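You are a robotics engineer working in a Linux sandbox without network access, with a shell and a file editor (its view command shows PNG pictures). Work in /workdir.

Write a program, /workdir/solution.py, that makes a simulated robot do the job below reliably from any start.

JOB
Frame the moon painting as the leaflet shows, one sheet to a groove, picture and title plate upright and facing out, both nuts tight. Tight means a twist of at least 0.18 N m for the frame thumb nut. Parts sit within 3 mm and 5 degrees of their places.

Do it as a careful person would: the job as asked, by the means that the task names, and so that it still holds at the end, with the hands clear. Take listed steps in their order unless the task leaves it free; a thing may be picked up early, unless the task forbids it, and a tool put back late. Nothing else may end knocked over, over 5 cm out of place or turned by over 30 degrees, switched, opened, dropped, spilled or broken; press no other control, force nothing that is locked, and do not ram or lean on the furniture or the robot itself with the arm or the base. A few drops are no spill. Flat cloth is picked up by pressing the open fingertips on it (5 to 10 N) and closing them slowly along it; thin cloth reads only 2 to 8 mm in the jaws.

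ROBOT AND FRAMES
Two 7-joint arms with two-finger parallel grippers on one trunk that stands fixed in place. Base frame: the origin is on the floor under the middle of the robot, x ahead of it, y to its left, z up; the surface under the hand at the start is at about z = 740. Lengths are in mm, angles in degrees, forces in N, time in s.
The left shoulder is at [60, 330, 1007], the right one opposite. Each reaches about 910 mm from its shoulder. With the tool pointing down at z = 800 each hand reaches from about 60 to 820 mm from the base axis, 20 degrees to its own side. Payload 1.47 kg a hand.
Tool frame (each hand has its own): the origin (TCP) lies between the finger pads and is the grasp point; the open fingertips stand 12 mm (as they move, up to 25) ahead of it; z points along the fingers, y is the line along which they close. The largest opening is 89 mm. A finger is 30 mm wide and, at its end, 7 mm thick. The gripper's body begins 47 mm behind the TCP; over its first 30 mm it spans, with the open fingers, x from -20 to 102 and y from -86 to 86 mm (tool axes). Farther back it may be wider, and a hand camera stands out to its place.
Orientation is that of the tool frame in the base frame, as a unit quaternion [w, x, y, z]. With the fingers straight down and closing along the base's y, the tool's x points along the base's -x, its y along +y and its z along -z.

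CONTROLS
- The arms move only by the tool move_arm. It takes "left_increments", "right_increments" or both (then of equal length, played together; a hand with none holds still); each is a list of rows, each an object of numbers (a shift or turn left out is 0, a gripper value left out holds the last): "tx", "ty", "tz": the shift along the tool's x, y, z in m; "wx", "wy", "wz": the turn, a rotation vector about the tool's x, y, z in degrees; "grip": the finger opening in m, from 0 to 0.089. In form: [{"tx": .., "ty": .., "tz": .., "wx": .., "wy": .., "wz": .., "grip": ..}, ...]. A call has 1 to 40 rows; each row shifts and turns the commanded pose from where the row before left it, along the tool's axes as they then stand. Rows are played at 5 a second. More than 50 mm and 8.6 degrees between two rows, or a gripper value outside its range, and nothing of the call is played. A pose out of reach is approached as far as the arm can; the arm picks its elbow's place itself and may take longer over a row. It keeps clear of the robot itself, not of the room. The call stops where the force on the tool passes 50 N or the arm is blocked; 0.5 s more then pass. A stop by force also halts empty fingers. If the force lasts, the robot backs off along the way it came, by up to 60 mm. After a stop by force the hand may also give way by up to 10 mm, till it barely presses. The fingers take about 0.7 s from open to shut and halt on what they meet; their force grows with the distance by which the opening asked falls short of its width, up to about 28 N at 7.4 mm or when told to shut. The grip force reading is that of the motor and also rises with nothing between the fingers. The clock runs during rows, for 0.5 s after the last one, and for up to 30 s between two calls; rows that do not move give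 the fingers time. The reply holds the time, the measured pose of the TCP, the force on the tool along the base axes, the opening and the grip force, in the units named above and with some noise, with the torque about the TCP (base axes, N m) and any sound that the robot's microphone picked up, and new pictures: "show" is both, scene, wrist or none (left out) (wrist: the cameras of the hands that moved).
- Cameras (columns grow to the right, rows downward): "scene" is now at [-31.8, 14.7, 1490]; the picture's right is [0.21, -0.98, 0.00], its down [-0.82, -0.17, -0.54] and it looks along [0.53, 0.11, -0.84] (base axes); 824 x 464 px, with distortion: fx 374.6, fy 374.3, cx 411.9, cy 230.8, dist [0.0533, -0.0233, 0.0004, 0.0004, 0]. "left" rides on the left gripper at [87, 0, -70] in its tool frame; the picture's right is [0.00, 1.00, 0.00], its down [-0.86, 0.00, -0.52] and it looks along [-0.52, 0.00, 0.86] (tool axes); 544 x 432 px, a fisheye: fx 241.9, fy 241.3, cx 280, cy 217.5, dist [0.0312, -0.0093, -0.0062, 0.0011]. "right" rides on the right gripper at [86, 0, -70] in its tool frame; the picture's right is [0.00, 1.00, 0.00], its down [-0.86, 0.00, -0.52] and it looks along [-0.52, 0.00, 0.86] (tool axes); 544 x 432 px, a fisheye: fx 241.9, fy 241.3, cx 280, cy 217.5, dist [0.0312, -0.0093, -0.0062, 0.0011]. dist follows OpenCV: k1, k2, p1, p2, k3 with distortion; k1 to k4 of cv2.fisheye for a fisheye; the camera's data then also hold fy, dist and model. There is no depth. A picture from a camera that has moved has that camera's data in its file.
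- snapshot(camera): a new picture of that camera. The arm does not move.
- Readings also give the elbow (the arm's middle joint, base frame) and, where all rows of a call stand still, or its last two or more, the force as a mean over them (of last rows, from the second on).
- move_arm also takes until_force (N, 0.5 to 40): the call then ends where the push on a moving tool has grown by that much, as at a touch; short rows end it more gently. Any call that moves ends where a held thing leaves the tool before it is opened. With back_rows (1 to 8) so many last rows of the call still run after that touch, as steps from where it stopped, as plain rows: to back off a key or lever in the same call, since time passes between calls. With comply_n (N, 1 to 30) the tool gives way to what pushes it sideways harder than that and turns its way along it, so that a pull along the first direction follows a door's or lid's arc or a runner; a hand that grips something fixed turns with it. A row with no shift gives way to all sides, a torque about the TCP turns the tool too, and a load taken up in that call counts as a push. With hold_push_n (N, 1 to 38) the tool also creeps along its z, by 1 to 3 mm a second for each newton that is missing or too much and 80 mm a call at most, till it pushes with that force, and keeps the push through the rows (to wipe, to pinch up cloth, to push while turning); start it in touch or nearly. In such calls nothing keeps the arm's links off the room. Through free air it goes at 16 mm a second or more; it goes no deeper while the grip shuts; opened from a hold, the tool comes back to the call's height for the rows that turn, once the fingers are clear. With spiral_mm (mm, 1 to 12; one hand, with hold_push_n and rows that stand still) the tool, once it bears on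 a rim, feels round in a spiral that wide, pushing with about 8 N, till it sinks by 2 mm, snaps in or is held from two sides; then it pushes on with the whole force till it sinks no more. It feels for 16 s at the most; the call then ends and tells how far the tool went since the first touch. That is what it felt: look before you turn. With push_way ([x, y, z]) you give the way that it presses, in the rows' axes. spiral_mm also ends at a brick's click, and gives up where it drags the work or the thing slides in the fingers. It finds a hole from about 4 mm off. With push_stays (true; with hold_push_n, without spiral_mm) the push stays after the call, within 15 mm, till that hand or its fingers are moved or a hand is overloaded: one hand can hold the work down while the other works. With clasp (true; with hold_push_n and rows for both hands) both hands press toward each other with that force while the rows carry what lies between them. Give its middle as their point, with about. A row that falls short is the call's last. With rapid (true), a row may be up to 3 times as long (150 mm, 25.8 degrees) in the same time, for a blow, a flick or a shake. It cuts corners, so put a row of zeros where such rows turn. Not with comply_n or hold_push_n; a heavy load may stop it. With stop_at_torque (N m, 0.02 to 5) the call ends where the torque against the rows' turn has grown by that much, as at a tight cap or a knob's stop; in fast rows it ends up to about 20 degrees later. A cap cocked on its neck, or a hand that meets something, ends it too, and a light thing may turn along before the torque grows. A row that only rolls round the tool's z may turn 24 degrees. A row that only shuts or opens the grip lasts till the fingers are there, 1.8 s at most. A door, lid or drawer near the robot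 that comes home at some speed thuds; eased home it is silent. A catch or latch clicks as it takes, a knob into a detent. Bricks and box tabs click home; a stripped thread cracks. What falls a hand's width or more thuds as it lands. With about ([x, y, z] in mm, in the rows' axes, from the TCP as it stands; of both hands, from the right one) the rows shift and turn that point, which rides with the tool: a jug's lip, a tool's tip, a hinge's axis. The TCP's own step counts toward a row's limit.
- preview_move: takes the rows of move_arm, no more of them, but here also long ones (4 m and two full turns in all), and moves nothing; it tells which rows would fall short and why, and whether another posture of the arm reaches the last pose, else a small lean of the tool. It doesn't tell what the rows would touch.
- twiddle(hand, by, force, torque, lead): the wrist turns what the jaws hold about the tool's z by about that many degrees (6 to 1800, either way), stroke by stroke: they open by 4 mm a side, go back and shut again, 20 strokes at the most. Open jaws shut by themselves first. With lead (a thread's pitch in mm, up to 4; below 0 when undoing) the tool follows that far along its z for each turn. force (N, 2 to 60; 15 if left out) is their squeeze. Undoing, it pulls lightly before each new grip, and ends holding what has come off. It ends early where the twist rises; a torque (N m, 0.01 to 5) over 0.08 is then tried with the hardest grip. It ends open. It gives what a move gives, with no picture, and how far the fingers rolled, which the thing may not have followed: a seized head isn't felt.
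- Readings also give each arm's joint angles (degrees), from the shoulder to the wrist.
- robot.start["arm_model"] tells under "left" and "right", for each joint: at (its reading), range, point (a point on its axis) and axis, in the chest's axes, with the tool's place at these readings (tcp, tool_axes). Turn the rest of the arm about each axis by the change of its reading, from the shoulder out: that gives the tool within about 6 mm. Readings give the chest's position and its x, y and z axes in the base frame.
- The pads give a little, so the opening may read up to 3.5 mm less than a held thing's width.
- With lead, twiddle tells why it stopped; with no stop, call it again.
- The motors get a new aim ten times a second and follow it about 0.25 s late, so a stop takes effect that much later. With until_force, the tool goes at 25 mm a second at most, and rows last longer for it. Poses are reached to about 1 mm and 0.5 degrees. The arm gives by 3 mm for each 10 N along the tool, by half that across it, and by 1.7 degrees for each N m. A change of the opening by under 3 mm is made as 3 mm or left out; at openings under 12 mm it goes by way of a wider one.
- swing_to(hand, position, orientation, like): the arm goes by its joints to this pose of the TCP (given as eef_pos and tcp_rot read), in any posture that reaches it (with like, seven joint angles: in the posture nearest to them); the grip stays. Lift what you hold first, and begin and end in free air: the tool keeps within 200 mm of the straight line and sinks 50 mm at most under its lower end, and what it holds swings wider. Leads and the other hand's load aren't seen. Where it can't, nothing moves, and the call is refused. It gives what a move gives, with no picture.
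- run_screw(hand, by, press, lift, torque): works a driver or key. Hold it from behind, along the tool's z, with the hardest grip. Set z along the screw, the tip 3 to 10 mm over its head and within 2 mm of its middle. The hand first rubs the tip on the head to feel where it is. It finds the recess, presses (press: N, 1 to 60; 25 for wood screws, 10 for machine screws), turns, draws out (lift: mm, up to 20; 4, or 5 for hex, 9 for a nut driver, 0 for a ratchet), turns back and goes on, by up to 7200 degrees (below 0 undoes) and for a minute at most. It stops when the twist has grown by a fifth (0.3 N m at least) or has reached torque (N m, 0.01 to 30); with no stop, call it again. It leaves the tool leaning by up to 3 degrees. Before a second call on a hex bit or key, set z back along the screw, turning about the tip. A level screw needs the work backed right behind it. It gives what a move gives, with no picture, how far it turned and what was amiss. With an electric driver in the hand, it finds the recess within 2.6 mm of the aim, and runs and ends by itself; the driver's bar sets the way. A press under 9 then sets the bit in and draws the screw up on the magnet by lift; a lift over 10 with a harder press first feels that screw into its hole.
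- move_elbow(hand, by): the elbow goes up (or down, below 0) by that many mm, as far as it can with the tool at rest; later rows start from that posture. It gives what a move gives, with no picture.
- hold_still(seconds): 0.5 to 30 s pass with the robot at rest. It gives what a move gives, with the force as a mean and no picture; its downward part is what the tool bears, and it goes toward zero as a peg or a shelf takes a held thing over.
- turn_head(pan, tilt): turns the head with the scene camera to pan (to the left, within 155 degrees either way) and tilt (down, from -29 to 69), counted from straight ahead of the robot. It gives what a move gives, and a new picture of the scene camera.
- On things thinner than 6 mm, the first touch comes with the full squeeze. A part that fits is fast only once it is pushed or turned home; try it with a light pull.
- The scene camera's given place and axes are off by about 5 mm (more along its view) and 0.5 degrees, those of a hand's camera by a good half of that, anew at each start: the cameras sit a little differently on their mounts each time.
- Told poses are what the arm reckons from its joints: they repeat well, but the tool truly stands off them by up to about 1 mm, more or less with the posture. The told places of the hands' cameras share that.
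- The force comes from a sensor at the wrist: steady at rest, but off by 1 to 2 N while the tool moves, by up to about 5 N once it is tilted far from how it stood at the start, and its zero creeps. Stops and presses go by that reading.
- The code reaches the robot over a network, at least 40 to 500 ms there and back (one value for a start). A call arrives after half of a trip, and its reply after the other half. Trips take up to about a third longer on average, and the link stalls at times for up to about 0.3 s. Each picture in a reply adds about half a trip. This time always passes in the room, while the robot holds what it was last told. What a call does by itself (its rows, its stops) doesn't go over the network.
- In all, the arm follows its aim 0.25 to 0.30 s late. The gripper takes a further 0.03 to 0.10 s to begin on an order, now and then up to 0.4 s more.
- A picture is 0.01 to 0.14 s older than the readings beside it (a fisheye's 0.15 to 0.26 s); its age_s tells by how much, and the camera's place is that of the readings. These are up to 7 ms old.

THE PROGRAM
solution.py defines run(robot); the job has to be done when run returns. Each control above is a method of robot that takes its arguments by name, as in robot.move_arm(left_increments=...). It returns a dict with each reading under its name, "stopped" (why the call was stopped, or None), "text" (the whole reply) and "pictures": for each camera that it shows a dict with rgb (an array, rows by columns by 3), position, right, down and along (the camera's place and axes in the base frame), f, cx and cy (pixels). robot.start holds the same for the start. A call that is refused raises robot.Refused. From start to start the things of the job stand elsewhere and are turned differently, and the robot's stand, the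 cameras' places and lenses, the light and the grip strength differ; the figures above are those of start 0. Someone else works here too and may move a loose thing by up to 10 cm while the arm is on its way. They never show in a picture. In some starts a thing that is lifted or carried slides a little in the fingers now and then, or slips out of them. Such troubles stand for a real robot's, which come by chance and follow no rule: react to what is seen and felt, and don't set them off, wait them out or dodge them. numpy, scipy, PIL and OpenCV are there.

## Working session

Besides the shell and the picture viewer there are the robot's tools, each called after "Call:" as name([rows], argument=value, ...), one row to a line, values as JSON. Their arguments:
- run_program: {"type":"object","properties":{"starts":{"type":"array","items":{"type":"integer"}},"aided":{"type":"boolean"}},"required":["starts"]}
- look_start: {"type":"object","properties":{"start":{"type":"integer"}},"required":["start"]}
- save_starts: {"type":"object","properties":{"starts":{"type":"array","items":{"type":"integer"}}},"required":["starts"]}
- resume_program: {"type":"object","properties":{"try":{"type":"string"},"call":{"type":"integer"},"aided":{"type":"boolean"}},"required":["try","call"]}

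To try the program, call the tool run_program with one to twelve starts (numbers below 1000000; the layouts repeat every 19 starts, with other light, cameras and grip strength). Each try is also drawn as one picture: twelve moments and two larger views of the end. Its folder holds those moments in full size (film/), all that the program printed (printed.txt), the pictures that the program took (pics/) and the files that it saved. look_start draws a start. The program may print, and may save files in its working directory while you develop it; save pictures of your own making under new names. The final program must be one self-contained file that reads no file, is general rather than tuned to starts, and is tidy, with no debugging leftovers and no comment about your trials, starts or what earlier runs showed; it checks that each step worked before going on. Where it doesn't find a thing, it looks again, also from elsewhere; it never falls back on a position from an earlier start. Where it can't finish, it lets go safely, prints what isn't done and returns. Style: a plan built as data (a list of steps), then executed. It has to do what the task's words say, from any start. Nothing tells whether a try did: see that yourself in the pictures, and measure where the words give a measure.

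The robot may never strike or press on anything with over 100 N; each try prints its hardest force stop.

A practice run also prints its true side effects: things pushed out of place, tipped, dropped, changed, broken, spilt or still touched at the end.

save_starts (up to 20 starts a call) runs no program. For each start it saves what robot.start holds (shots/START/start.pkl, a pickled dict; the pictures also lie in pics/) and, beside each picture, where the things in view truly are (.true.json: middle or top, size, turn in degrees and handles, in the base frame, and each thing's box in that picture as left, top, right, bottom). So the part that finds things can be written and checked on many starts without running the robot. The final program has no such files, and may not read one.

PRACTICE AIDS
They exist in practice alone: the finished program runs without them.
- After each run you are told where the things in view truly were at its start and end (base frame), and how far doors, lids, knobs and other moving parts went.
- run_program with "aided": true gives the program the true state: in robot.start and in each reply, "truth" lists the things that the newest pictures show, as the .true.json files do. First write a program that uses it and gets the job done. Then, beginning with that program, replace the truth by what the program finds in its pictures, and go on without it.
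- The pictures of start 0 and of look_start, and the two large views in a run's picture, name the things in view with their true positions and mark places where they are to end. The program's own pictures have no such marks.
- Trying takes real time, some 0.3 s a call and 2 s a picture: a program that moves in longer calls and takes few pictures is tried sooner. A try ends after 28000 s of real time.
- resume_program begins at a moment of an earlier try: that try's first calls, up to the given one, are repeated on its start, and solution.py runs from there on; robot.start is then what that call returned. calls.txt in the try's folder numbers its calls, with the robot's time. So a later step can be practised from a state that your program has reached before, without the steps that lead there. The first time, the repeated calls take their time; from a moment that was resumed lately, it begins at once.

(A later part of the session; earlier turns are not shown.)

```bash
cd /workdir && cat src/00_head* src/10_geometry* src/20_things* src/25_gripper*
```

```text
"""Frame the moon painting as the leaflet shows."""

import itertools

import cv2
import numpy as np
from scipy import ndimage
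from scipy.spatial.transform import Rotation

# ---------------------------------------------------------------- geometry
# Lengths are in mm and angles in degrees. A pose is a 4 x 4 matrix.

X, Y, Z = np.eye(3)


def vec(*values):
    return np.array(values, float)


def unit(v):
    return v / (np.linalg.norm(v, axis=-1, keepdims=True) + 1e-12)


def pose(axes=None, origin=(0, 0, 0)):
    T = np.eye(4)
    if axes is not None:
        T[:3, :3] = axes
    T[:3, 3] = origin
    return T


def shift(x=0.0, y=0.0, z=0.0):
    return pose(None, (x, y, z))


def turn(axis, degrees):
    return pose(cv2.Rodrigues(np.radians(degrees) * np.asarray(axis, float))[0])


def nudge(step):
    """The pose that shifts by step[:3] and turns by the rotation vector step[3:]."""
    return pose(cv2.Rodrigues(np.radians(np.asarray(step[3:6], float)))[0], step[:3])


def inverse(T):
    return pose(T[:3, :3].T, -T[:3, :3].T @ T[:3, 3])


def place(T, points):
    return np.asarray(points, float) @ T[:3, :3].T + T[:3, 3]


def turn_vector(axes):
    return Rotation.from_matrix(axes[:3, :3]).as_rotvec(degrees=True)


def quaternion(T):
    return np.roll(Rotation.from_matrix(T[:3, :3]).as_quat(), 1).tolist()


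def distance(S, T):
    return float(np.linalg.norm(S[:3, 3] - T[:3, 3]))


def angle(S, T):
    return float(np.linalg.norm(turn_vector(S[:3, :3].T @ T[:3, :3])))


def wrap(degrees):
    return (degrees + 180) % 360 - 180


def heading(v):
    return np.degrees(np.arctan2(v[..., 1], v[..., 0]))


def tilt(T):
    return np.degrees(np.arccos(np.clip(T[..., 2, 2], -1, 1)))


def level(x, y, z, yaw):
    return shift(x, y, z) @ turn(Z, yaw)


def levelled(T, z=None):
    return level(T[0, 3], T[1, 3], T[2, 3] if z is None else z, heading(T[:3, 0]))


def raised(T, height):
    return shift(z=height) @ T


def ramp(values, none, full):
    return np.clip((values - none) / (full - none), 0, 1)


def grid(*axes):
    return np.stack(np.meshgrid(*axes, indexing='ij'), -1).astype(float)


class Box:
    """A cuboid from low to high in the frame T."""

    def __init__(self, low, high, T=None):
        self.low, self.high = np.minimum(low, high).astype(float), np.maximum(low, high).astype(float)
        self.T = np.eye(4) if T is None else T

    @property
    def middle(self):
        return self.T @ shift(*(self.low + self.high) / 2)

    @property
    def half(self):
        return (self.high - self.low) / 2

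    def at(self, T):
        return Box(self.low, self.high, T @ self.T)

    def grown(self, margin):
        return Box(self.low - margin, self.high + margin, self.T)

    def local(self, points):
        return (points - self.T[:3, 3]) @ self.T[:3, :3]

    def gap(self, points):
        """Distance of each point from the box, below zero inside it."""
        q = self.local(points)
        d = np.maximum(self.low - q, q - self.high)
        return np.linalg.norm(np.maximum(d, 0), axis=-1) + np.minimum(d.max(-1), 0)

    def hides(self, eye, points, slack=1.5):
        """Whether the box lies between the eye and each point."""
        start = self.local(eye)
        ray = self.local(points) - start
        ray = np.where(np.abs(ray) < 1e-9, 1e-9, ray)
        a, b = (self.low - start) / ray, (self.high - start) / ray
        enter, leave = np.minimum(a, b).max(-1), np.maximum(a, b).min(-1)
        return (enter < leave) & (leave > 0) & (enter < 1 - slack / np.linalg.norm(ray, axis=-1))

    def skin(self, spacing):
        """Points all over the box's faces."""
        counts = np.maximum(2, np.ceil((self.high - self.low) / spacing).astype(int) + 1)
        points = grid(*[np.linspace(a, b, n) for a, b, n in zip(self.low, self.high, counts)]).reshape(-1, 3)
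        outer = (np.isclose(points, self.low) | np.isclose(points, self.high)).any(1)
        return place(self.T, points[outer])


def clearance(poses, boxes, obstacles, enough=30.0):
    """For each pose, the least gap between the boxes that ride on it and the obstacles."""
    gaps = np.full(len(poses), enough)
    mine, my_half = np.asarray(poses)[:, None] @ [box.middle for box in boxes], np.array([box.half for box in boxes])
    theirs, their_half = np.array([box.middle for box in obstacles]), np.array([box.half for box in obstacles])
    my_span = (np.abs(mine[..., :3, :3]) * my_half[:, None]).sum(-1)
    their_span = (np.abs(theirs[:, :3, :3]) * their_half[:, None]).sum(-1)
    apart = np.abs(mine[:, :, None, :3, 3] - theirs[:, :3, 3]) - my_span[:, :, None] - their_span
    i, j, k = np.nonzero(apart.max(-1) < enough)
    a, b = mine[i, j, :3, :3].transpose(0, 2, 1), theirs[k, :3, :3].transpose(0, 2, 1)
    across = np.cross(a[:, :, None], b[:, None]).reshape(-1, 9, 3)
    across = np.where(np.linalg.norm(across, axis=2, keepdims=True) > 1e-3, unit(across), Z)
    ways = np.concatenate([a, b, across], 1)
    gap = (np.abs(ways @ (mine[i, j, :3, 3] - theirs[k, :3, 3])[..., None])
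           - np.abs(ways @ a.transpose(0, 2, 1)) @ my_half[j, :, None]
           - np.abs(ways @ b.transpose(0, 2, 1)) @ their_half[k, :, None])
    np.minimum.at(gaps, i, gap.max((1, 2), initial=-np.inf))
    return gaps


# ---------------------------------------------------------------- edge models

class Edges:
    """Points on the edges of a thing, with the edge's direction and the normals of its two faces.

    A point with two normals counts where it lies on the outline, one with a single normal (a rim,
    a mark) wherever its face is seen.
    """

    def __init__(self, rows=()):
        self.rows = np.vstack([np.zeros((0, 12)), *rows])
        self.points = self.rows[:, :3]

    def __add__(self, other):
        return Edges([self.rows, other.rows])

    def at(self, T):
        rows = (self.rows.reshape(-1, 3) @ T[:3, :3].T).reshape(-1, 12)
        rows[:, :3] += T[:3, 3]
        return Edges([rows])

    def where(self, test):
        return Edges([self.rows[test(*self.points.T)]])

    def seen_from(self, eye):
        points, along, first, second = np.split(self.rows, 4, axis=1)
        sight = unit(eye - points)
        a, b = (first * sight).sum(1), (second * sight).sum(1)
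        keep = np.where(second.any(1), (a > 0) != (b > 0), a > 0.2)
        return points[keep], along[keep]


def line(start, end, spacing, first, second=(0, 0, 0), trim=1.5):
    start, end = np.asarray(start, float), np.asarray(end, float)
    length = np.linalg.norm(end - start)
    steps = np.linspace(trim, length - trim, max(2, int(length / spacing))) / length
    rest = np.tile(np.r_[unit(end - start), first, second], (len(steps), 1))
    return Edges([np.c_[start + steps[:, None] * (end - start), rest]])


def rim(x, y, z, half_x, half_y, spacing):
    corners = [vec(x + a * half_x, y + b * half_y, z) for a, b in ((-1, -1), (1, -1), (1, 1), (-1, 1))]
    return sum((line(corners[i - 1], corners[i], spacing, Z) for i in range(4)), Edges())


def circle(x, y, z, radius, count, outline=False):
    """A level circle: a mark on a face, or with outline the edge of a cylinder's end."""
    angles = np.linspace(0, 2 * np.pi, count, endpoint=False)
    out = np.c_[np.cos(angles), np.sin(angles), 0 * angles]
    return Edges([np.c_[vec(x, y, z) + radius * out, np.cross(Z, out), np.tile(Z, (count, 1)), out * outline]])


def both_ends(edges):
    """The edges of a thing's top, and the same at its bottom."""
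    return edges + edges.at(np.diag([1, 1, -1, 1]))


def box_edges(box, spacing):
    edges, ends = Edges(), (box.low, box.high)
    for i in range(3):
        j, k = (i + 1) % 3, (i + 2) % 3
        if box.high[i] - box.low[i] < 4:
            continue
        for a, b in itertools.product((0, 1), repeat=2):
            start, end = box.low.copy(), box.high.copy()
            start[j] = end[j] = ends[a][j]
            start[k] = end[k] = ends[b][k]
            edges += line(start, end, spacing, np.eye(3)[j] * (2 * a - 1), np.eye(3)[k] * (2 * b - 1))
    return edges.at(box.T)


class Shape(Box):
    """A kind of thing: its box, the edges that pictures show of it, and a few points on its outline."""

    def __init__(self, box, edges, outline=None):
        super().__init__(box.low, box.high, box.T)
        self.edges, self.outline = edges, outline or box_edges(box, box.half.sum() / 5)


def centred(*size):
    return Box(-vec(*size) / 2, vec(*size) / 2)


# ---------------------------------------------------------------- the things of the job
# The board's frame lies in the middle of its top, x away from the robot and z up. The foot's and the
# leaflet's lie on their bases, with the same axes. The other parts have theirs in their middles.

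TABLE_HEIGHT = 740.0
BOARD = Shape(Box((-160, -400, -12), (160, 400, 0)), rim(0, 0, 0, 160, 400, 12))
SHEET_STANDS = ((60, 290), (-45, -290), (-45, 290), (60, -290))
PLATE_STAND, STAND_FLOOR = (-115, -190), 4.0
FIXTURES = ([Box((x - 13, y - 52, 0), (x + 13, y + 52, 12)) for x, y in SHEET_STANDS]
            + [Box((-12, -27, 0), (12, 27, 11), shift(*PLATE_STAND))]
            + [Box((102, y - 3, 0), (108, y + 3, 22)) for y in (170, -170)])
LEAFLET = Shape(Box((0, -210, 0), (3, 210, 297), turn(Y, 27)), None)

FOOT_ON_BOARD, FOOT_TOP = shift(30), 21.5
FRAME_X, ROD_Y, ROD_TOP, POCKET_Y = 8.0, 83.8, 153.0, 81.8
SLOT_X, FLOOR = -32.1, 16.0                         # pockets and slot have their floor at the same height
GROOVES = (9.75, 3.25, -3.25, -9.75)                # from the back of the frame to its front
FOOT = Shape(Box((-45, -110, 0), (45, 110, FOOT_TOP)),
             rim(0, 0, FOOT_TOP, 44.85, 109.9, 4) + rim(SLOT_X, 0, FOOT_TOP, 1.75, 31.25, 4).where(lambda x, y, z: abs(y) < 31))
RODS = [Box((FRAME_X - 3, y - 3, FLOOR), (FRAME_X + 3, y + 3, ROD_TOP)) for y in (ROD_Y, -ROD_Y)]

# A side has its grooves toward +x and their mouths at +z. The sheets and the plate face toward -x.
SIDE = Shape(centred(25, 36, 112), both_ends(circle(-2, 0, 56, 3.5, 16))
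             + box_edges(centred(25, 36, 112), 3).where(lambda x, y, z: (x < 12) | (abs(y) > 13)))
SHEET = Shape(centred(2, 148, 105), box_edges(centred(2, 148, 105), 5))
RAIL = Shape(centred(40, 196, 14),
             both_ends(rim(0, 0, 7, 19.5, 97.6, 4) + circle(0, ROD_Y, 7, 2.9, 16) + circle(0, -ROD_Y, 7, 2.9, 16)))
NUT = Shape(centred(26, 26, 14), both_ends(circle(0, 0, 7, 12.6, 32) + circle(0, 0, 7, 2.45, 12)),
            both_ends(circle(0, 0, 7, 13, 14, outline=True)))
PLATE = Shape(centred(2, 60, 22), box_edges(centred(2, 60, 22), 2))


# ---------------------------------------------------------------- the gripper

GRIPPER_BODY = [Box((-31, -56, -150), (31, 56, -47)),           # the housing
                Box((-59, -20, -140), (-25, 20, -76)),          # the cable's plug
                Box((25, -24, -115), (111, 24, -62)),           # the camera
                Box((-50, -50, -205), (50, 50, -110)),          # the wrist
                Box((-105, -105, -300), (105, 105, -205))]      # wherever the forearm may join it


def tip_reach(opening):
    """How far the fingertips stand ahead of the TCP."""
    return float(np.interp(opening, (0, 20, 36, 50, 70, 89), (24.2, 25.2, 24.8, 23.0, 18.7, 12.6)))


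def finger_boxes(opening):
    """Boxes round both fingers and their links, in the tool's frame."""
    half, tip = opening / 2, tip_reach(opening)
    knuckle = min(half + 52, 87)
    boxes = []
    for side in (1, -1):
        boxes.append(Box((-15, side * half, tip - 44), (15, side * (half + 7.5), tip)))
        boxes.append(Box((-9, side * half, tip - 44), (9, side * (half + 14), tip - 9)))
        boxes.append(Box((-12, side * half, -47), (12, side * (half + 27), tip - 33)))
        boxes.append(Box((-12, side * min(half, 22), -77), (12, side * knuckle, -30)))
    return boxes


def gripper_boxes(opening):
    return GRIPPER_BODY + finger_boxes(opening)
```

```bash
cd /workdir && cat src/30_vision* src/35_board* src/40_search* src/45_parts*
```

```text
# ---------------------------------------------------------------- pictures and the edge fit

class View:
    """A picture with its camera. For a hand's camera, tool is the hand's pose and mount the camera's on it."""

    def __init__(self, picture, mount=None, opening=None):
        self.picture = picture
        axes = np.array([picture['right'], picture['down'], picture['along']], float).T
        self.told = pose(Rotation.from_matrix(axes).as_matrix(), picture['position'])
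        self.mount, self.opening = mount, opening
        self.tool = None if mount is None else self.told @ inverse(mount.told)
        self.rgb = np.ascontiguousarray(picture['rgb'], np.uint8)
        self.lab = cv2.cvtColor(self.rgb.astype(np.float32) / 255, cv2.COLOR_RGB2Lab)
        self.valid = self.clear_pixels()
        self.blockers = [] if mount is None else [box.at(self.tool) for box in finger_boxes(opening)]

    @property
    def camera(self):
        return self.told if self.mount is None else self.told @ self.mount.error

    @property
    def eye(self):
        return self.camera[:3, 3]

    def clear_pixels(self):
        """The pixels that show the room: inside the lens's circle and not on the gripper's body."""
        height, width = self.rgb.shape[:2]
        v, u = np.mgrid[:height, :width]
        clear = (u > 2) & (v > 2) & (u < width - 3) & (v < height - 3)
        if self.mount is not None:
            clear &= np.hypot(u - self.picture['cx'], v - self.picture['cy']) < 1.08 * self.picture['f']
            clear &= v < self.picture['cy'] + 0.58 * self.picture['f']
        return clear.astype(np.uint8)

    def pixels(self, q):
        """Where points given in the camera's frame lie in the picture."""
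        p, k = self.picture, self.picture['dist']
        if p['model'] == 'fisheye':
            r = np.hypot(q[..., 0], q[..., 1]) + 1e-9
            theta = np.minimum(np.arctan2(r, q[..., 2]), 1.45)
            t = theta * theta
            scale = theta * (1 + t * (k[0] + t * (k[1] + t * (k[2] + t * k[3])))) / r
            x, y = q[..., 0] * scale, q[..., 1] * scale
        else:
            depth = np.maximum(q[..., 2], 1.0)
            a, b = np.clip(q[..., 0] / depth, -1.6, 1.6), np.clip(q[..., 1] / depth, -1.2, 1.2)
            t = a * a + b * b
            scale = 1 + t * (k[0] + t * (k[1] + t * k[4]))
            x = a * scale + 2 * k[2] * a * b + k[3] * (t + 2 * a * a)
            y = b * scale + k[2] * (t + 2 * b * b) + 2 * k[3] * a * b
        return np.stack([p['f'] * x + p['cx'], p['fy'] * y + p['cy']], -1)

    def project(self, points):
        return self.pixels(place(inverse(self.camera), points))

    def without(self, boxes):
        """A mask of the pixels that show neither the fingers nor any of the boxes."""
        clear = self.valid.copy()
        for box in (*self.blockers, *boxes):
            outline = self.project(box.grown(1).skin(max(8.0, box.half.max() / 4)))
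            cv2.fillConvexPoly(clear, cv2.convexHull(outline.round().astype(np.int32)), 0)
        return clear

    def shows(self, points, blockers=()):
        """Which of the points lie in plain view."""
        seen = sample(self.valid, self.project(points), cv2.INTER_NEAREST) > 0
        for box in (*self.blockers, *blockers):
            seen &= ~box.hides(self.eye, points)
        return seen


class Mount:
    """Where a hand's camera is told to sit on the tool, and by how much it is found to be off."""

    def __init__(self, tool, picture):
        self.told = inverse(tool) @ View(picture).told
        self.error = np.eye(4)


def sample(image, pixels, method=cv2.INTER_LINEAR):
    """The image's values at any array of pixel positions, zero outside it."""
    shape, width = pixels.shape[:-1], 1024
    flat = pixels.reshape(-1, 2).astype(np.float32)
    padded = np.vstack([flat, np.zeros((width - len(flat) % width, 2), np.float32)])
    values = cv2.remap(image, padded.reshape(-1, width, 2), None, method)
    return values.reshape(-1, *image.shape[2:])[:len(flat)].reshape(shape + image.shape[2:])


class Term:
    """Edges to be matched in one view. where(x) is the thing's pose in the camera's frame for the unknowns x."""

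    def __init__(self, view, edges, where, blockers=(), weight=1.0, colour=(1.0, 2.0, 1.5), least=1.0):
        self.view, self.edges, self.where, self.blockers = view, edges, where, blockers
        self.weight, self.colour, self.least = weight, np.float32(colour), least
        self.points = self.normals = self.found = self.strength = None

    def match(self, x, reach):
        """Look for the picture's edge across each model edge, up to reach pixels away."""
        view, T = self.view, self.where(x)
        points, along = self.edges.seen_from(inverse(T)[:3, 3])
        keep = view.shows(place(view.camera @ T, points), self.blockers)
        self.points, along = points[keep], along[keep]
        centres = view.pixels(place(T, self.points))
        along = unit(view.pixels(place(T, self.points + 0.2 * along)) - centres)
        self.normals = along[:, ::-1] * (1, -1)
        steps = np.arange(-reach - 1.0, reach + 1.01, 0.5)
        spots = centres[:, None] + steps[:, None] * self.normals[:, None]
        profile = sum(sample(view.lab, spots + d * along[:, None]) for d in (-1.5, -0.5, 0.5, 1.5)) / 4
        slope = np.linalg.norm((profile[:, 3:] - profile[:, :-3]) * self.colour, axis=2) / 1.5
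        slope = np.concatenate([slope[:, :1], (slope[:, 1:] + slope[:, :-1]) / 2, slope[:, -1:]], 1)
        steps = steps[1:-1]
        peak = (slope[:, 1:-1] >= slope[:, :-2]) & (slope[:, 1:-1] > slope[:, 2:])
        merit = peak * np.minimum(slope[:, 1:-1], 8 + 0.2 * slope[:, 1:-1]) / (1 + (steps[1:-1] / reach) ** 2)
        best, rows = merit.argmax(1) + 1, np.arange(len(centres))
        before, at, after = (slope[rows, best + d] for d in (-1, 0, 1))
        offset = steps[best] + 0.25 * np.clip((before - after) / np.minimum(before - 2 * at + after, -1e-6), -1, 1)
        self.found = centres + offset[:, None] * self.normals
        self.strength = np.clip((at - self.least) / (3 * self.least), 0, 1) * (merit.max(1, initial=0) > 0)

    def misses(self, x):
        return ((self.view.pixels(place(self.where(x), self.points)) - self.found) * self.normals).sum(1)


class Fit:
    """The unknowns x that lay the terms' edges on those of the pictures. spread is their likely size."""

    def __init__(self, terms, spread, reaches=(8, 5, 3, 2, 2)):
        spread = np.asarray(spread, float)
        self.terms, self.x = terms, np.zeros(len(spread))
        for reach in reaches:
            for term in terms:
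                term.match(self.x, reach)
            slopes = np.vstack([self.slopes(term) for term in terms])
            trust = np.concatenate([term.strength * term.weight for term in terms])
            misses, start = np.concatenate([term.misses(self.x) for term in terms]), self.x
            for scale in (0.6 * reach, 0.35 * reach, 0.25 * reach, 0.25 * reach):
                weights = trust / (1 + ((misses + slopes @ (self.x - start)) / scale) ** 2) ** 2 / (1 + scale) ** 2
                normal = slopes.T @ (slopes * weights[:, None]) + np.diag(spread ** -2.0)
                self.x = start - np.linalg.solve(normal, slopes.T @ (weights * misses) + start / spread ** 2)
        self.doubt = np.sqrt(np.diag(np.linalg.inv(normal)))
        self.hits = [term.strength * (np.abs(term.misses(self.x)) < 0.9) for term in terms]
        self.count = sum(len(hits) for hits in self.hits)
        self.support = float(sum(hits.sum() for hits in self.hits) / max(self.count, 1))

    def slopes(self, term):
        base, T = term.misses(self.x), term.where(self.x)
        slopes = np.zeros((len(base), len(self.x)))
        for i, step in enumerate(np.eye(len(self.x)) * 0.01):
            if not np.array_equal(term.where(self.x + step), T):
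                slopes[:, i] = (term.misses(self.x + step) - base) / 0.01
        return slopes


# ---------------------------------------------------------------- finding the board

def find_board(views):
    """The board's rough pose: the rectangle that is least warm against the table round it. None if there is none."""
    points = grid(np.arange(-100, 1000, 4), np.arange(-900, 1000, 4), [TABLE_HEIGHT - BOARD.low[2]])[:, :, 0]
    total, count = np.zeros((2, *points.shape[:2]), np.float32)
    for view in views:
        rgb = sample(view.rgb, view.project(points)) + 4.0
        seen = view.shows(points)
        total += seen * np.clip((rgb[..., 0] - rgb[..., 2]) / rgb.sum(2), -0.05, 0.25)
        count += seen
    patch = grid(np.arange(-400, 401, 4), np.arange(-460, 461, 4), [0])[:, :, 0]
    best = (0.04, None)
    for yaw in range(-30, 31):
        off = (np.abs(place(turn(Z, -yaw), patch)) - BOARD.half)[..., :2].max(2)
        rings = [np.float32((off * side > 2) & (off * side < 16)) for side in (1, -1)]
        (outside, seen_out), (inside, seen_in) = (
            [cv2.filter2D(np.float32(plan), -1, ring / ring.sum(), borderType=cv2.BORDER_CONSTANT)
             for plan in (total / np.maximum(count, 1), count > 0)] for ring in rings)
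        score = (outside / (seen_out + 0.01) - inside / (seen_in + 0.01)) * np.minimum(seen_out, seen_in)
        where = np.unravel_index(score.argmax(), score.shape)
        if score[where] > best[0]:
            best = (score[where], level(*points[where], yaw))
    return best[1]


def calibrate(views, board):
    """Fit the board, the foot and the mounts of the hand cameras to the views. Gives the two poses and the support."""
    mounts = list(dict.fromkeys(view.mount for view in views))
    first_view = 7 + 6 * len(mounts)

    def camera(x, number):
        view = views[number]
        own, slip = 7 + 6 * mounts.index(view.mount), first_view + 3 * number
        return shift(*x[slip:slip + 3]) @ view.camera @ nudge(x[own:own + 6])

    foot = board @ FOOT_ON_BOARD
    for reaches in ((14, 10, 6, 4), (8, 5, 3), (3, 2, 2)):
        standing = [FOOT.at(foot)] + [SHEET.at(board @ shift(*stand, 56)).grown(5) for stand in SHEET_STANDS]
        terms = []
        for number, view in enumerate(views):
            terms.append(Term(view, BOARD.edges, lambda x, n=number: inverse(camera(x, n)) @ board @ level(*x[:4]), standing))
            if reaches[0] < 10:
                terms.append(Term(view, FOOT.edges, lambda x, n=number: inverse(camera(x, n)) @ foot @ level(*x[4:6], x[2], x[6]),
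                                  standing[1:]))
        fit = Fit(terms, [10, 10, 4, 2, 5, 5, 2] + [3, 3, 3, 0.4, 0.4, 0.4] * len(mounts) + [0.7] * 3 * len(views), reaches)
        for number, mount in enumerate(mounts):
            mount.error = mount.error @ nudge(fit.x[7 + 6 * number:13 + 6 * number])
        board = board @ level(*fit.x[:4])
        foot = board @ FOOT_ON_BOARD if reaches[0] >= 10 else foot @ level(*fit.x[4:6], fit.x[2], fit.x[6])
    return board, foot, fit.support


# ---------------------------------------------------------------- searching for loose things by colour

def tints(view, board):
    """Each pixel's redness, yellowness and lightness, relative to the board's colour in this picture."""
    points = place(board, grid(np.arange(-150, 151, 10), np.arange(-390, 391, 10), [0]).reshape(-1, 3))
    logs = np.log(cv2.GaussianBlur(view.rgb.astype(np.float32), (0, 0), 0.6) + 6)
    seen = sample(logs, view.project(points[view.shows(points)]))
    if len(seen) < 20:
        seen = logs[view.valid > 0]
    warmth = seen[:, 0] - seen[:, 1]
    red, green, blue = np.moveaxis(logs - np.median(seen[warmth <= np.percentile(warmth, 60)], 0), 2, 0)
    return red - green, green - blue, green


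def walnut(redness, yellowness, lightness):
    brown = ramp(redness, 0.06, 0.13) * ramp(redness - yellowness, -0.05, 0.01) * ramp(lightness, 0.25, 0.08)
    return np.maximum(brown, ramp(lightness, -0.8, -1.2) * ramp(redness, 0.0, 0.08))


def brass(redness, yellowness, lightness):
    return np.maximum(ramp(yellowness - 1.5 * redness, 0.04, 0.2), 0.6 * ramp(lightness - redness, 0.4, 0.55))


def paper(redness, yellowness, lightness):
    return ramp(lightness, 0.05, 0.25) * ramp(redness + yellowness, 0.33, 0.24)


class Search:
    """Where a colour shows in the views. The known boxes are left out, and nothing can lie in a solid one."""

    def __init__(self, views, colour, board, known=(), solid=()):
        self.views, self.board, self.known, self.maps = views, board, [*known, *solid], []
        self.chance = np.random.default_rng(0)
        for view in views:
            clear = view.without(known)
            self.maps.append(np.dstack([colour(*tints(view, board)) * clear, clear]).astype(np.float32))

    def share(self, points):
        """For each point, the share of the views that show the colour there."""
        total = sum(sample(image, view.project(points)) for view, image in zip(self.views, self.maps))
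        return total[..., 0] / (total[..., 1] + 0.3)

    def contrast(self, edges, poses, depth):
        """For each pose of a shape, how much more of the colour lies just inside its outline than outside."""
        points, _, first, second = np.split(edges.rows, 4, axis=1)
        out = depth * unit(first + second)
        turns, centres = poses[:, :3, :3], poses[:, :3, 3]
        probes = np.float32(np.stack([points - out, points + out])[:, None] @ turns.transpose(0, 2, 1) + centres[:, None])
        total, count = np.zeros((2, len(poses)))
        for view, image in zip(self.views, self.maps):
            eyes = ((view.eye - centres)[:, None] @ turns)[:, 0]
            a, b = (eyes @ normal.T > (normal * points).sum(1) for normal in (first, second))
            i, j = np.nonzero(a != b)
            inside, outside = sample(image, view.project(probes[:, i, j]))
            weight = inside[:, 1] * (200 / np.linalg.norm(eyes, axis=1))[i]
            total += np.bincount(i, weight * (inside[:, 0] - outside[:, 0] - 0.3 * (1 - outside[:, 1])), len(poses))
            count += np.bincount(i, weight, len(poses))
        return total / (count + 0.25 * len(points))

    def climb(self, shape, poses, spread, depth):
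        """The pose of most contrast that random steps from these lead to, with that contrast."""
        def merits(depth):
            overlap = -clearance(poses, [shape], self.known, 0) if self.known else 0
            return self.contrast(shape.outline, poses, depth) - ramp(overlap, 4, 20)

        for scale in (1.0, 0.8, 0.6, 0.45, 0.3, 0.2, 0.15):
            poses = poses[np.repeat(np.argsort(-merits(max(depth * scale, 2.5)))[:int(3 + 22 * scale)], 16)]
            steps = self.chance.normal(0, scale, (len(poses), 6)) * spread * (np.arange(len(poses)) % 16 > 0)[:, None]
            poses = poses @ [nudge(step) for step in steps]
        scores = merits(2.5)
        return float(scores.max()), poses[scores.argmax()]

    def best_poses(self, shape, region, count):
        """Poses of a shape near the places in the region that are fullest of the colour, the best first."""
        half = shape.half
        cell, levers = 0.7 * min(half.min(), 6.0), np.sqrt(half @ half - half ** 2)
        points = place(region.T, grid(*[np.arange(a, b, cell) for a, b in zip(region.low, region.high)]))
        weights = ndimage.uniform_filter(self.share(points) ** 4, 3).astype(float).clip(0)
        for box in self.known:
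            weights[weights > 0] *= box.gap(points[weights > 0]) > 5
        found = []
        while len(found) < count and weights.max() > 0.03:
            away = np.linalg.norm(points - points[np.unravel_index(weights.argmax(), weights.shape)], axis=-1)
            near = away < half.max() + 10
            poses = np.tile(np.eye(4), (1500, 1, 1))
            poses[:, :3, 3] = self.chance.choice(points[near], 1500, p=weights[near] / weights[near].sum())
            poses[:, :3, :3] = Rotation.random(1500, self.chance).as_matrix()
            for up, resting in enumerate(np.split(poses[:600], 3)):
                yaws = Rotation.from_rotvec(self.chance.uniform(0, 6.3, (200, 1)) * Z).as_matrix()
                resting[:, :3, :3] = yaws @ np.roll(np.eye(3), 2 - up, 0)
                resting[:, 2, 3] = self.board[2, 3] + half[up]
            found.append(self.climb(shape, poses, np.r_[2 + half / 7, 290 / levers], min(0.6 * half.min(), 6.0)))
            weights[(shape.at(found[-1][1]).gap(points) < 12) | (away < 20)] = 0
        return sorted(found, key=lambda entry: -entry[0])


def find_leaflet(views, board):
    """The pose of the leaflet, which stands beyond the board. None if it is not seen."""
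    search = Search(views, paper, board)
    places = grid(np.arange(170, 430, 20), np.arange(-300, 301, 30), [BOARD.low[2]], np.arange(-40, 41, 10)).reshape(-1, 4)
    score, T = search.climb(LEAFLET, board @ [level(*where) for where in places], vec(8, 12, 0, 0, 0, 4), 20)
    return T if score > 0.15 else None


# ---------------------------------------------------------------- locating the parts

def locate(edges, T, views, blockers, spread, reaches=(8, 5, 3, 2, 2), pivot=None):
    """The pose near T that lays the edges on those of the views, and the fit.

    spread tells how far it may be off: shifts and turns in the pivot's frame, else in the room's axes.
    """
    pivot = pose(None, T[:3, 3]) if pivot is None else pivot
    rest, slips = inverse(pivot) @ T, len(views) > 1

    def in_view(number):
        seen = inverse(views[number].camera) @ pivot
        return lambda x: seen @ nudge(x[:6] + (np.r_[x[6 + 3 * number:9 + 3 * number], 0, 0, 0] if slips else 0)) @ rest

    terms = [Term(view, edges, in_view(number), blockers) for number, view in enumerate(views)]
    fit = Fit(terms, [*spread] + [0.5] * 3 * len(views) * slips, reaches)
    return pivot @ nudge(fit.x[:6]) @ rest, fit


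def nearest_views(views, T, count):
    views = [view for view in views if view.shows(T[None, :3, 3])[0]]
    return sorted(views, key=lambda view: distance(view.camera, T))[:count]


def laid_flat(shape, T, board):
    """The pose next to T in which the shape lies on a face, on the board or on the table beside it."""
    up = 2 if shape is NUT or shape is RAIL else int(np.abs(T[2, :3]).argmax())
    way = T[:3, up] * np.sign(T[2, up])
    flat = turn(unit(np.cross(way, Z)), np.degrees(np.arccos(min(way[2], 1.0)))) @ pose(T[:3, :3])
    on_board = (np.abs(BOARD.at(board).local(T[:3, 3]))[:2] < BOARD.high[:2]).all()
    return shift(T[0, 3], T[1, 3], board[2, 3] + shape.half[up] + (0 if on_board else BOARD.low[2])) @ flat


def pin_down(shape, rough, views, blockers, board):
    """The exact pose of a loose part and its support. It lies flat unless the views speak against that."""
    flat, fit = locate(shape.edges, laid_flat(shape, rough, board), views, blockers, (4, 4, 0.5, 0.2, 0.2, 8))
    best = (flat, fit.support, fit.support + 0.08)
    if fit.support < 0.85:
        if shape is NUT:
            starts = [pose(None, rough[:3, 3]) @ turn(Z, yaw) @ turn(Y, lean) for yaw in range(0, 360, 45) for lean in (25, 50, 75)]
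        else:
            starts = [rough @ turn(axis, by) for axis, by in ((Z, 0), (Z, 30), (Z, -30), (Z, 90), (X, 10), (X, -10), (Y, 10), (Y, -10))]
        for start in starts:
            T, fit = locate(shape.edges, start, views, blockers, (4, 4, 4, 8, 8, 8), (6, 4, 3, 2, 2))
            if fit.support > best[2]:
                best = (T, fit.support, fit.support)
    return best[:2]


def ribbing(views, T, face, blockers):
    """How strongly a face of a side (+1 or -1 along its x) is striped by grooves. None if it is not seen."""
    across = np.arange(-13, 13, 0.5)
    points = place(T, grid([12.5 * face], across, np.arange(-48, 49, 4))[0])
    wave = np.exp(2j * np.pi * across / (GROOVES[0] - GROOVES[1])) * np.hanning(len(across))
    strengths = []
    for view in views:
        pixels = view.project(points)
        seen = view.shows(points, blockers).all(0) & (face * unit(view.eye - points[0]) @ T[:3, 0] > 0.2)
        along = unit(np.gradient(pixels[0], axis=0))[:, ::-1] * (1, -1)
        seen &= np.abs(((pixels[-1] - pixels[0]) * along).sum(1)) > 14
        if seen.sum() > 5:
            shade = np.log(sample(view.rgb.mean(2, dtype=np.float32), pixels[:, seen]) + 8).mean(1)
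            strengths.append(abs((shade - shade.mean()) @ wave) / np.abs(wave).sum())
    return float(np.mean(sorted(strengths)[-2:])) if strengths else None
```

```bash
cd /workdir && cat src/50_hand* src/55_grasps* src/60_scene*
```

```text
# ---------------------------------------------------------------- moving a hand

DOWN = turn(Y, 180)                 # fingers down, the hand's camera toward the robot


class Trouble(Exception):
    """A step did not go as planned."""


class Slipped(Trouble):
    """The held thing has left the fingers."""


def pointing_down(x, y, z, yaw, pitch=0.0):
    """A pose of the tool. Pitch leans it over to its camera's side."""
    return level(x, y, z, yaw) @ turn(Y, -pitch) @ DOWN


def twist(T):
    """The yaw that a tool, or each of them, would have if it were set upright by the shortest way."""
    x, z = T[..., :3, 0], T[..., :3, 2]
    return heading(-x - x[..., 2:] / (1.000001 - z[..., 2:]) * z)


def lean(T):
    """The rotation vector that leans an upright tool over to this one."""
    return unit(np.cross(-Z, T[:3, 2])) * tilt(T @ DOWN)


def between(S, T, step=40.0, extra_twist=0.0):
    """Poses along the straight way from S to T, the last being T."""
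    first, last = (np.r_[P[:3, 3], lean(P)] for P in (S, T))
    by = wrap(twist(T) - twist(S)) + extra_twist
    count = int(max(distance(S, T) / step, (abs(by) + np.linalg.norm(last[3:] - first[3:])) / 7.5)) + 1
    return [nudge(first + s * (last - first)) @ turn(Z, twist(S) + s * by) @ DOWN for s in np.arange(1, count + 1) / count]


def rows_through(start, poses):
    rows = []
    for T in poses:
        step = inverse(start) @ T
        values = np.r_[step[:3, 3] / 1000, turn_vector(step)]
        rows.append({key: float(value) for key, value in zip(('tx', 'ty', 'tz', 'wx', 'wy', 'wz'), values)})
        start = T
    return rows


class Hand:
    """One arm with its gripper and camera."""

    ARM_LENGTH, WRIST_BEHIND, WRIST_OFFSET = 649.0, 247.0, 76.0

    def __init__(self, robot, name):
        self.robot, self.name, self.reply = robot, name, robot.start
        self.sign = 1 if name == 'left' else -1
        self.mount = Mount(self.pose, robot.start['pictures'][name])
        self.shoulder = vec(*robot.start['chest position']) + robot.start['arm_model'][name]['point'][0]
        self.rest = shift(*self.shoulder) @ pointing_down(220, 240 * self.sign, 90, 130 * self.sign)

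    def reading(self, key):
        return np.array(self.reply[f'{self.name}_{key}'], float)

    @property
    def pose(self):
        w, x, y, z = self.reading('tcp_rot')
        return pose(Rotation.from_quat([x, y, z, w]).as_matrix(), self.reading('eef_pos'))

    @property
    def opening(self):
        return float(self.reading('opening'))

    # What the arm can reach

    def spare_reach(self, T):
        """By how much the arm is longer than it needs to be for this pose, or for each of these."""
        T = np.asarray(T)
        way = T[..., :3, 2]
        to_wrist = T[..., :3, 3] - self.WRIST_BEHIND * way - self.shoulder
        across = unit(to_wrist - (to_wrist * way).sum(-1, keepdims=True) * way)
        return self.ARM_LENGTH - np.linalg.norm(to_wrist - self.WRIST_OFFSET * across, axis=-1)

    def within_reach(self, T, spare=15.0):
        """The pose, drawn toward the shoulder as far as need be."""
        inward = unit((self.shoulder - T[:3, 3]) * (1, 1, 0))
        poses = [shift(*inward * back) @ T for back in range(0, 500, 5)]
        return poses[int(np.argmax(self.spare_reach(poses) > spare))]

    def bearing(self, T):
        return heading(T[..., :3, 3] - self.shoulder)

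    def roll(self, T):
        """About where the last joint stands at this pose, or at each of these."""
        return (self.sign * (twist(T) - self.bearing(T))) % 360 - 180

    def effort(self, poses):
        """How awkward each pose is for this arm; infinite where it is out of the question."""
        spare, roll, leaning = self.spare_reach(poses), np.abs(self.roll(poses)), tilt(poses @ DOWN)
        effort = 3 * ramp(spare, 70, 10) - spare / 400 + 3 * ramp(roll, 110, 175) + (leaning / 25) ** 2
        return np.where((spare > 10) & (roll < 175) & (leaning < 53), effort, np.inf)

    def winding(self, S, T, roll=None):
        """The whole turn to add on the way from S to T so that the last joint stays in its range."""
        roll = self.roll(S) if roll is None else roll + wrap(self.roll(S) - roll)
        by = self.sign * (self.roll(T) - roll) + wrap(self.bearing(T) - self.bearing(S))
        return 360 * round((by - wrap(twist(T) - twist(S))) / 360)

    @property
    def last_joint(self):
        return self.reading('joint angles')[6]

    def reaches(self, *legs):
        """Whether the robot says that it can go along these lists of poses from where it is."""
        poses = [leg[i] for leg in legs for i in np.unique(np.linspace(len(leg) - 1, 0, 40 // len(legs)).astype(int))]
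        try:
            reply = self.robot.preview_move(**{f'{self.name}_increments': rows_through(self.pose, poses)})
        except self.robot.Refused:
            return False
        return 'fall short' not in reply['text']

    def can_visit(self, stops):
        """Whether the arm can go to these poses one after the other."""
        starts, rolls = [self.pose, *stops[:-1]], [self.last_joint] + [None] * len(stops)
        return self.reaches(*[between(S, T, 80, self.winding(S, T, roll)) for S, T, roll in zip(starts, stops, rolls)])

    # Moves

    def call(self, control, **arguments):
        """One call to the robot. Gives why it stopped, or ''."""
        try:
            self.reply = getattr(self.robot, control)(**arguments)
        except self.robot.Refused as refusal:
            raise Trouble(f'the {self.name} arm refused a move: {refusal}') from None
        stopped = self.reply['stopped'] or ''
        if 'left the tool' in stopped:
            raise Slipped(f'it slipped out of the {self.name} hand')
        return stopped

    def play(self, rows, **options):
        return self.call('move_arm', **{f'{self.name}_increments': rows}, **options)

    def look(self):
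        self.play([{}], show='wrist')
        return View(self.reply['pictures'][self.name], self.mount, self.opening)

    def grip(self, opening):
        self.play([{'grip': opening / 1000}, {}])

    def follow(self, poses, **options):
        """Pass through the poses. True if a touch (until_force) ended the move."""
        for first in range(0, len(poses), 40):
            part = poses[first:first + 40]
            stopped = self.play(rows_through(self.pose, part), **options)
            if 'as much as was asked' in stopped:
                return True
            if stopped or distance(self.pose, part[-1]) > 6 or angle(self.pose, part[-1]) > 3:
                raise Trouble(f'the {self.name} hand did not get to its pose {stopped}'.strip())
        return False

    def move(self, T, step=40.0):
        self.follow(between(self.pose, T, step))

    def settle(self, T):
        """Go to a pose nearby, and take out what the readings show it to be off."""
        for _ in range(3):
            self.move(T, 15)
            self.play([{}])
            if distance(self.pose, T) < 0.45 and angle(self.pose, T) < 0.25:
                break

    def touch(self, T, force, step=2.5):
        """Go toward T until something pushes back with the force. True if it did."""
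        return self.follow(between(self.pose, T, step), until_force=force)

    def ways(self, goal, boxes, obstacles, passed):
        """Clear ways to the goal for the boxes on the tool: up, across and down.

        On a long way across they also keep clear of the passed boxes.
        """
        start = self.pose
        ends = clearance([start, goal], boxes, obstacles)
        lowest, extra = max(start[2, 3], goal[2, 3]), self.winding(start, goal, self.last_joint)
        far = np.hypot(*(goal - start)[:2, 3]) > 40 or angle(start, goal) > 20 or extra
        for room, slant in itertools.product((25, 14, 6), (0, 0.7)):
            for rise in range(0, 300, 20):
                up, down = (self.within_reach(shift(*(lowest + rise - T[2, 3]) * (Z - slant * T[:3, 2] * (1, 1, 0))) @ T, 6)
                            for T in (start, goal))
                checks = ((between(start, up, 10), obstacles, min(ends[0] - 1, room)),
                          (between(up, down, 15, extra), obstacles + passed * bool(far), room if far else min(*ends - 1, room)),
                          (between(down, goal, 10), obstacles, min(ends[1] - 1, room)))
                if all(clearance(poses, boxes, others).min() >= need for poses, others, need in checks):
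                    yield between(start, up, 20), between(up, down, 35, extra), between(down, goal, 20)
                    break

    def travel(self, goal, obstacles, passed=(), load=()):
        """Go to the goal clear of the obstacles. False, with no move made, if there is no way."""
        for legs in self.ways(goal, gripper_boxes(self.opening) + list(load), obstacles, list(passed)):
            if self.reaches(*legs):
                self.follow([T for leg in legs for T in leg])
                return True
        return False


# ---------------------------------------------------------------- ways to hold the parts

class Grasp:
    """The tool's pose in a part's frame, the part's width there and the opening to come with."""

    def __init__(self, T, width, opening, pitch, cost):
        self.T, self.width, self.opening, self.pitch, self.cost = T, width, opening, pitch, cost


def grasps(shape, widths, heights, pitches, bites, gaps=(12, 5)):
    """All grasps across the widths (by yaw) whose fingertips pass a point of the shape's axis by a bite.

    Of the heights, bites and gaps the first are the best.
    """
    found, ranked = [], (enumerate(options) for options in (heights, bites, gaps))
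    for (yaw, width), pitch, (i, height), (j, bite), (k, gap) in itertools.product(widths.items(), pitches, *ranked):
        T = pointing_down(0, 0, height, yaw, pitch) @ shift(z=bite - tip_reach(width))
        if clearance([T], GRIPPER_BODY, [shape])[0] > 6:
            cost = 0.7 * i + 0.7 * j + k + 1.5 * (width < max(widths.values()))
            found.append(Grasp(T, width, width + 2 * gap, pitch, cost))
    return found


GRASPS = {SIDE: grasps(SIDE, {0: 36, 180: 36, 90: 25, 270: 25}, (34, 16, -2), range(-120, 121, 15), (8, 0)),
          SHEET: grasps(SHEET, {90: 2, 270: 2}, (52.5,), range(-30, 31, 10), (12,), (13,)),
          RAIL: grasps(RAIL, {90: 40, 270: 40}, (0,), range(-20, 21, 10), (4.5, 2, 0)),
          NUT: grasps(NUT, dict.fromkeys(range(0, 360, 15), 26), (0,), range(-45, 46, 15), (4.5, 1.5, -1.5), (10, 5)),
          PLATE: grasps(PLATE, {0: 60}, (18.8,), (30, 35), (15,), (10,))}


STANDOFF = 65.0                     # the TCP's height over a part when the hand stops to look at it


def lowest(shape, T):
    return (T[..., 2, :3] @ shape.outline.points.T).min(-1) + T[..., 2, 3]


def highest(shape, T):
    return (T[..., 2, :3] @ shape.outline.points.T).max(-1) + T[..., 2, 3]


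def backed_off(T, by):
    """The tool, or each of them, drawn back upward in the plane of its fingers."""
    T = T.copy()
    T[..., :3, 3] += unit(Z - T[..., 2:3, 1] * T[..., :3, 1]) * np.asarray(by)[..., None]
    return T


class Move:
    """A part to be taken by a hand in a grasp and put at a goal, after hovering over it."""

    def __init__(self, part, hand, grasp, goal, hover):
        self.part, self.hand, self.grasp, self.goal, self.hover = part, hand, grasp, goal, hover

    @property
    def pick(self):
        return self.part.pose @ self.grasp.T

    @property
    def standoff(self):
        """How far above the grasp the hand stops to look at the part."""
        return highest(self.part.shape, self.part.pose) - self.pick[2, 3] + STANDOFF

    @property
    def stops(self):
        over, end = backed_off(self.pick, self.standoff), self.goal @ self.grasp.T
        return [over, self.pick, raised(end, self.hover), end]


# ---------------------------------------------------------------- what is where

class Missed(Trouble):
    """A part is not where it was thought to be."""


class Part:
    def __init__(self, name, shape, T):
        self.name, self.shape, self.pose = name, shape, T
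        self.seat = None            # its pose on the foot, once it is fitted
        self.sure = True            # whether it has been seen well enough to be taken

    @property
    def box(self):
        return self.shape.at(self.pose)


LOOSE = (('rail', RAIL, walnut, 1, Box((-200, -440, 0), (200, 440, 20))),
         ('side', SIDE, walnut, 2, Box((-200, -440, 0), (300, 440, 62))),
         ('nut', NUT, brass, 2, Box((-200, -440, -8), (200, 440, 16))))


class Scene:
    """The poses of the board, the leaflet, the foot and the parts."""

    def __init__(self, board):
        self.board, self.foot, self.leaflet, self.parts = board, board @ FOOT_ON_BOARD, None, []

    def free(self, name):
        return [part for part in self.parts if part.name == name and part.seat is None]

    def move_foot(self, T):
        self.foot = T
        for part in self.parts:
            if part.seat is not None:
                part.pose = T @ part.seat

    def grounds(self):
        return [BOARD.at(self.board), Box((-600, -1000, -200), (600, 1000, BOARD.low[2]), self.board)]

    def behind_leaflet(self):
        return [] if self.leaflet is None else [Box(LEAFLET.low, LEAFLET.high + 60 * X, self.leaflet @ LEAFLET.T)]

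    def things(self, but=None):
        """Boxes round all that stands on the board."""
        return ([box.at(self.board) for box in FIXTURES] + [box.at(self.foot) for box in (FOOT, *RODS)]
                + [part.box for part in self.parts if part is not but])

    def blockers(self, but=None):
        """Boxes round what may hide a part."""
        return [BOARD.at(self.board)] + self.things(but)

    def obstacles(self, but=None):
        standing = [part.box.grown(4) for part in self.parts if part is not but and part.shape is SHEET and part.seat is None]
        return self.things(but) + standing + self.behind_leaflet()

    def airspace(self):
        """The room over the board in which a loose part may turn up."""
        return [Box(BOARD.low, BOARD.high + 108 * Z, self.board)]

    # Finding the parts

    def find_standing(self, views):
        """Enter the sheets and the plate, which wait in their stands."""
        for name, stand in zip(('backing board', 'painting', 'mount', 'pane'), SHEET_STANDS):
            self.parts.append(Part(name, SHEET, self.board @ shift(*stand, STAND_FLOOR + SHEET.high[2])))
        self.parts.append(Part('plate', PLATE, self.board @ shift(*PLATE_STAND, STAND_FLOOR + PLATE.high[2])))
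        for part in self.parts:
            part.pose, support = self.in_stand(part, nearest_views(views, part.pose, 8))

    def in_stand(self, part, views):
        """The pose of a sheet or the plate that leans in its stand, and the support."""
        base = part.pose @ shift(z=part.shape.low[2])
        T, fit = locate(part.shape.edges, part.pose, views, self.blockers(part), (0.6, 2, 0.5, 0.1, 3, 0.5), pivot=base)
        return T, fit.support

    def find_loose(self, views):
        """Enter the rail, the sides and the nuts that are not yet fitted. Gives the names of those not found."""
        missing = []
        self.parts = [part for part in self.parts if part.seat is not None or part.shape in (SHEET, PLATE)]
        for name, shape, colour, count, region in LOOSE:
            count -= sum(part.name == name for part in self.parts)
            if count > 0:
                found = self.candidates(shape, colour, views, region.at(self.board), count)
                self.parts += [Part(name, shape, T) for T in found]
                missing += [name] * (count - len(found))
        for part in self.parts:
            if part.seat is None and part.shape in (SIDE, RAIL, NUT):
                self.orient(part, views)
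                part.sure &= tilt(part.pose) < 3 and BOARD.at(self.board).gap(part.pose[:3, 3] - part.shape.high[2] * Z - 5 * Z) < -2
        return missing

    def candidates(self, shape, colour, views, region, count):
        """The poses of up to count things of a shape in the region."""
        search = Search(views, colour, self.board, [box.grown(2) for box in self.things()], self.behind_leaflet())
        tried, rated = [], []
        for contrast, rough in search.best_poses(shape, region, count + 4):
            if contrast > 0.2 and all(shape.at(T).gap(rough[:3, 3]) > 6 for T in tried) and sum(merit > 1.3 for merit, _ in rated) < count:
                T, support = pin_down(shape, rough, nearest_views(views, rough, 6), self.blockers(), self.board)
                tried.append(T)
                rated.append((support + search.contrast(shape.outline, T[None], 2.5)[0], T))
        return [T for merit, T in sorted(rated, key=lambda entry: -entry[0])[:count] if merit > 0.9]

    def orient(self, part, views, keep_ends=False):
        """Turn a part's frame so that its z is its top, and a side's x points out of the grooved face."""
        top, outward = part.pose[:3, 2], part.pose[:3, 3] - self.board[:3, 3]
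        if not keep_ends and (top[2] if abs(top[2]) > 0.2 else top @ outward) < 0:
            part.pose = part.pose @ turn(X, 180)
        if part.shape is SIDE:
            ahead, behind = (ribbing(views, part.pose, face, self.blockers(part)) for face in (1, -1))
            part.sure = ahead is not None or behind is not None
            if (0.04 if ahead is None else ahead) < (0.04 if behind is None else behind):
                part.pose = part.pose @ turn(Z, 180)

    def sight_foot(self, views, load=()):
        """Correct the foot's pose from these views. Gives the support."""
        hiding = [part.box for part in self.parts] + [rod.at(self.foot) for rod in RODS] + list(load)
        T, fit = locate(FOOT.edges, levelled(self.foot, self.board[2, 3]), views, hiding, (2, 2, 1.5, 0.1, 0.1, 1.5), (6, 4, 3, 2, 2))
        if fit.support > 0.5:
            self.move_foot(T)
        return fit.support
```

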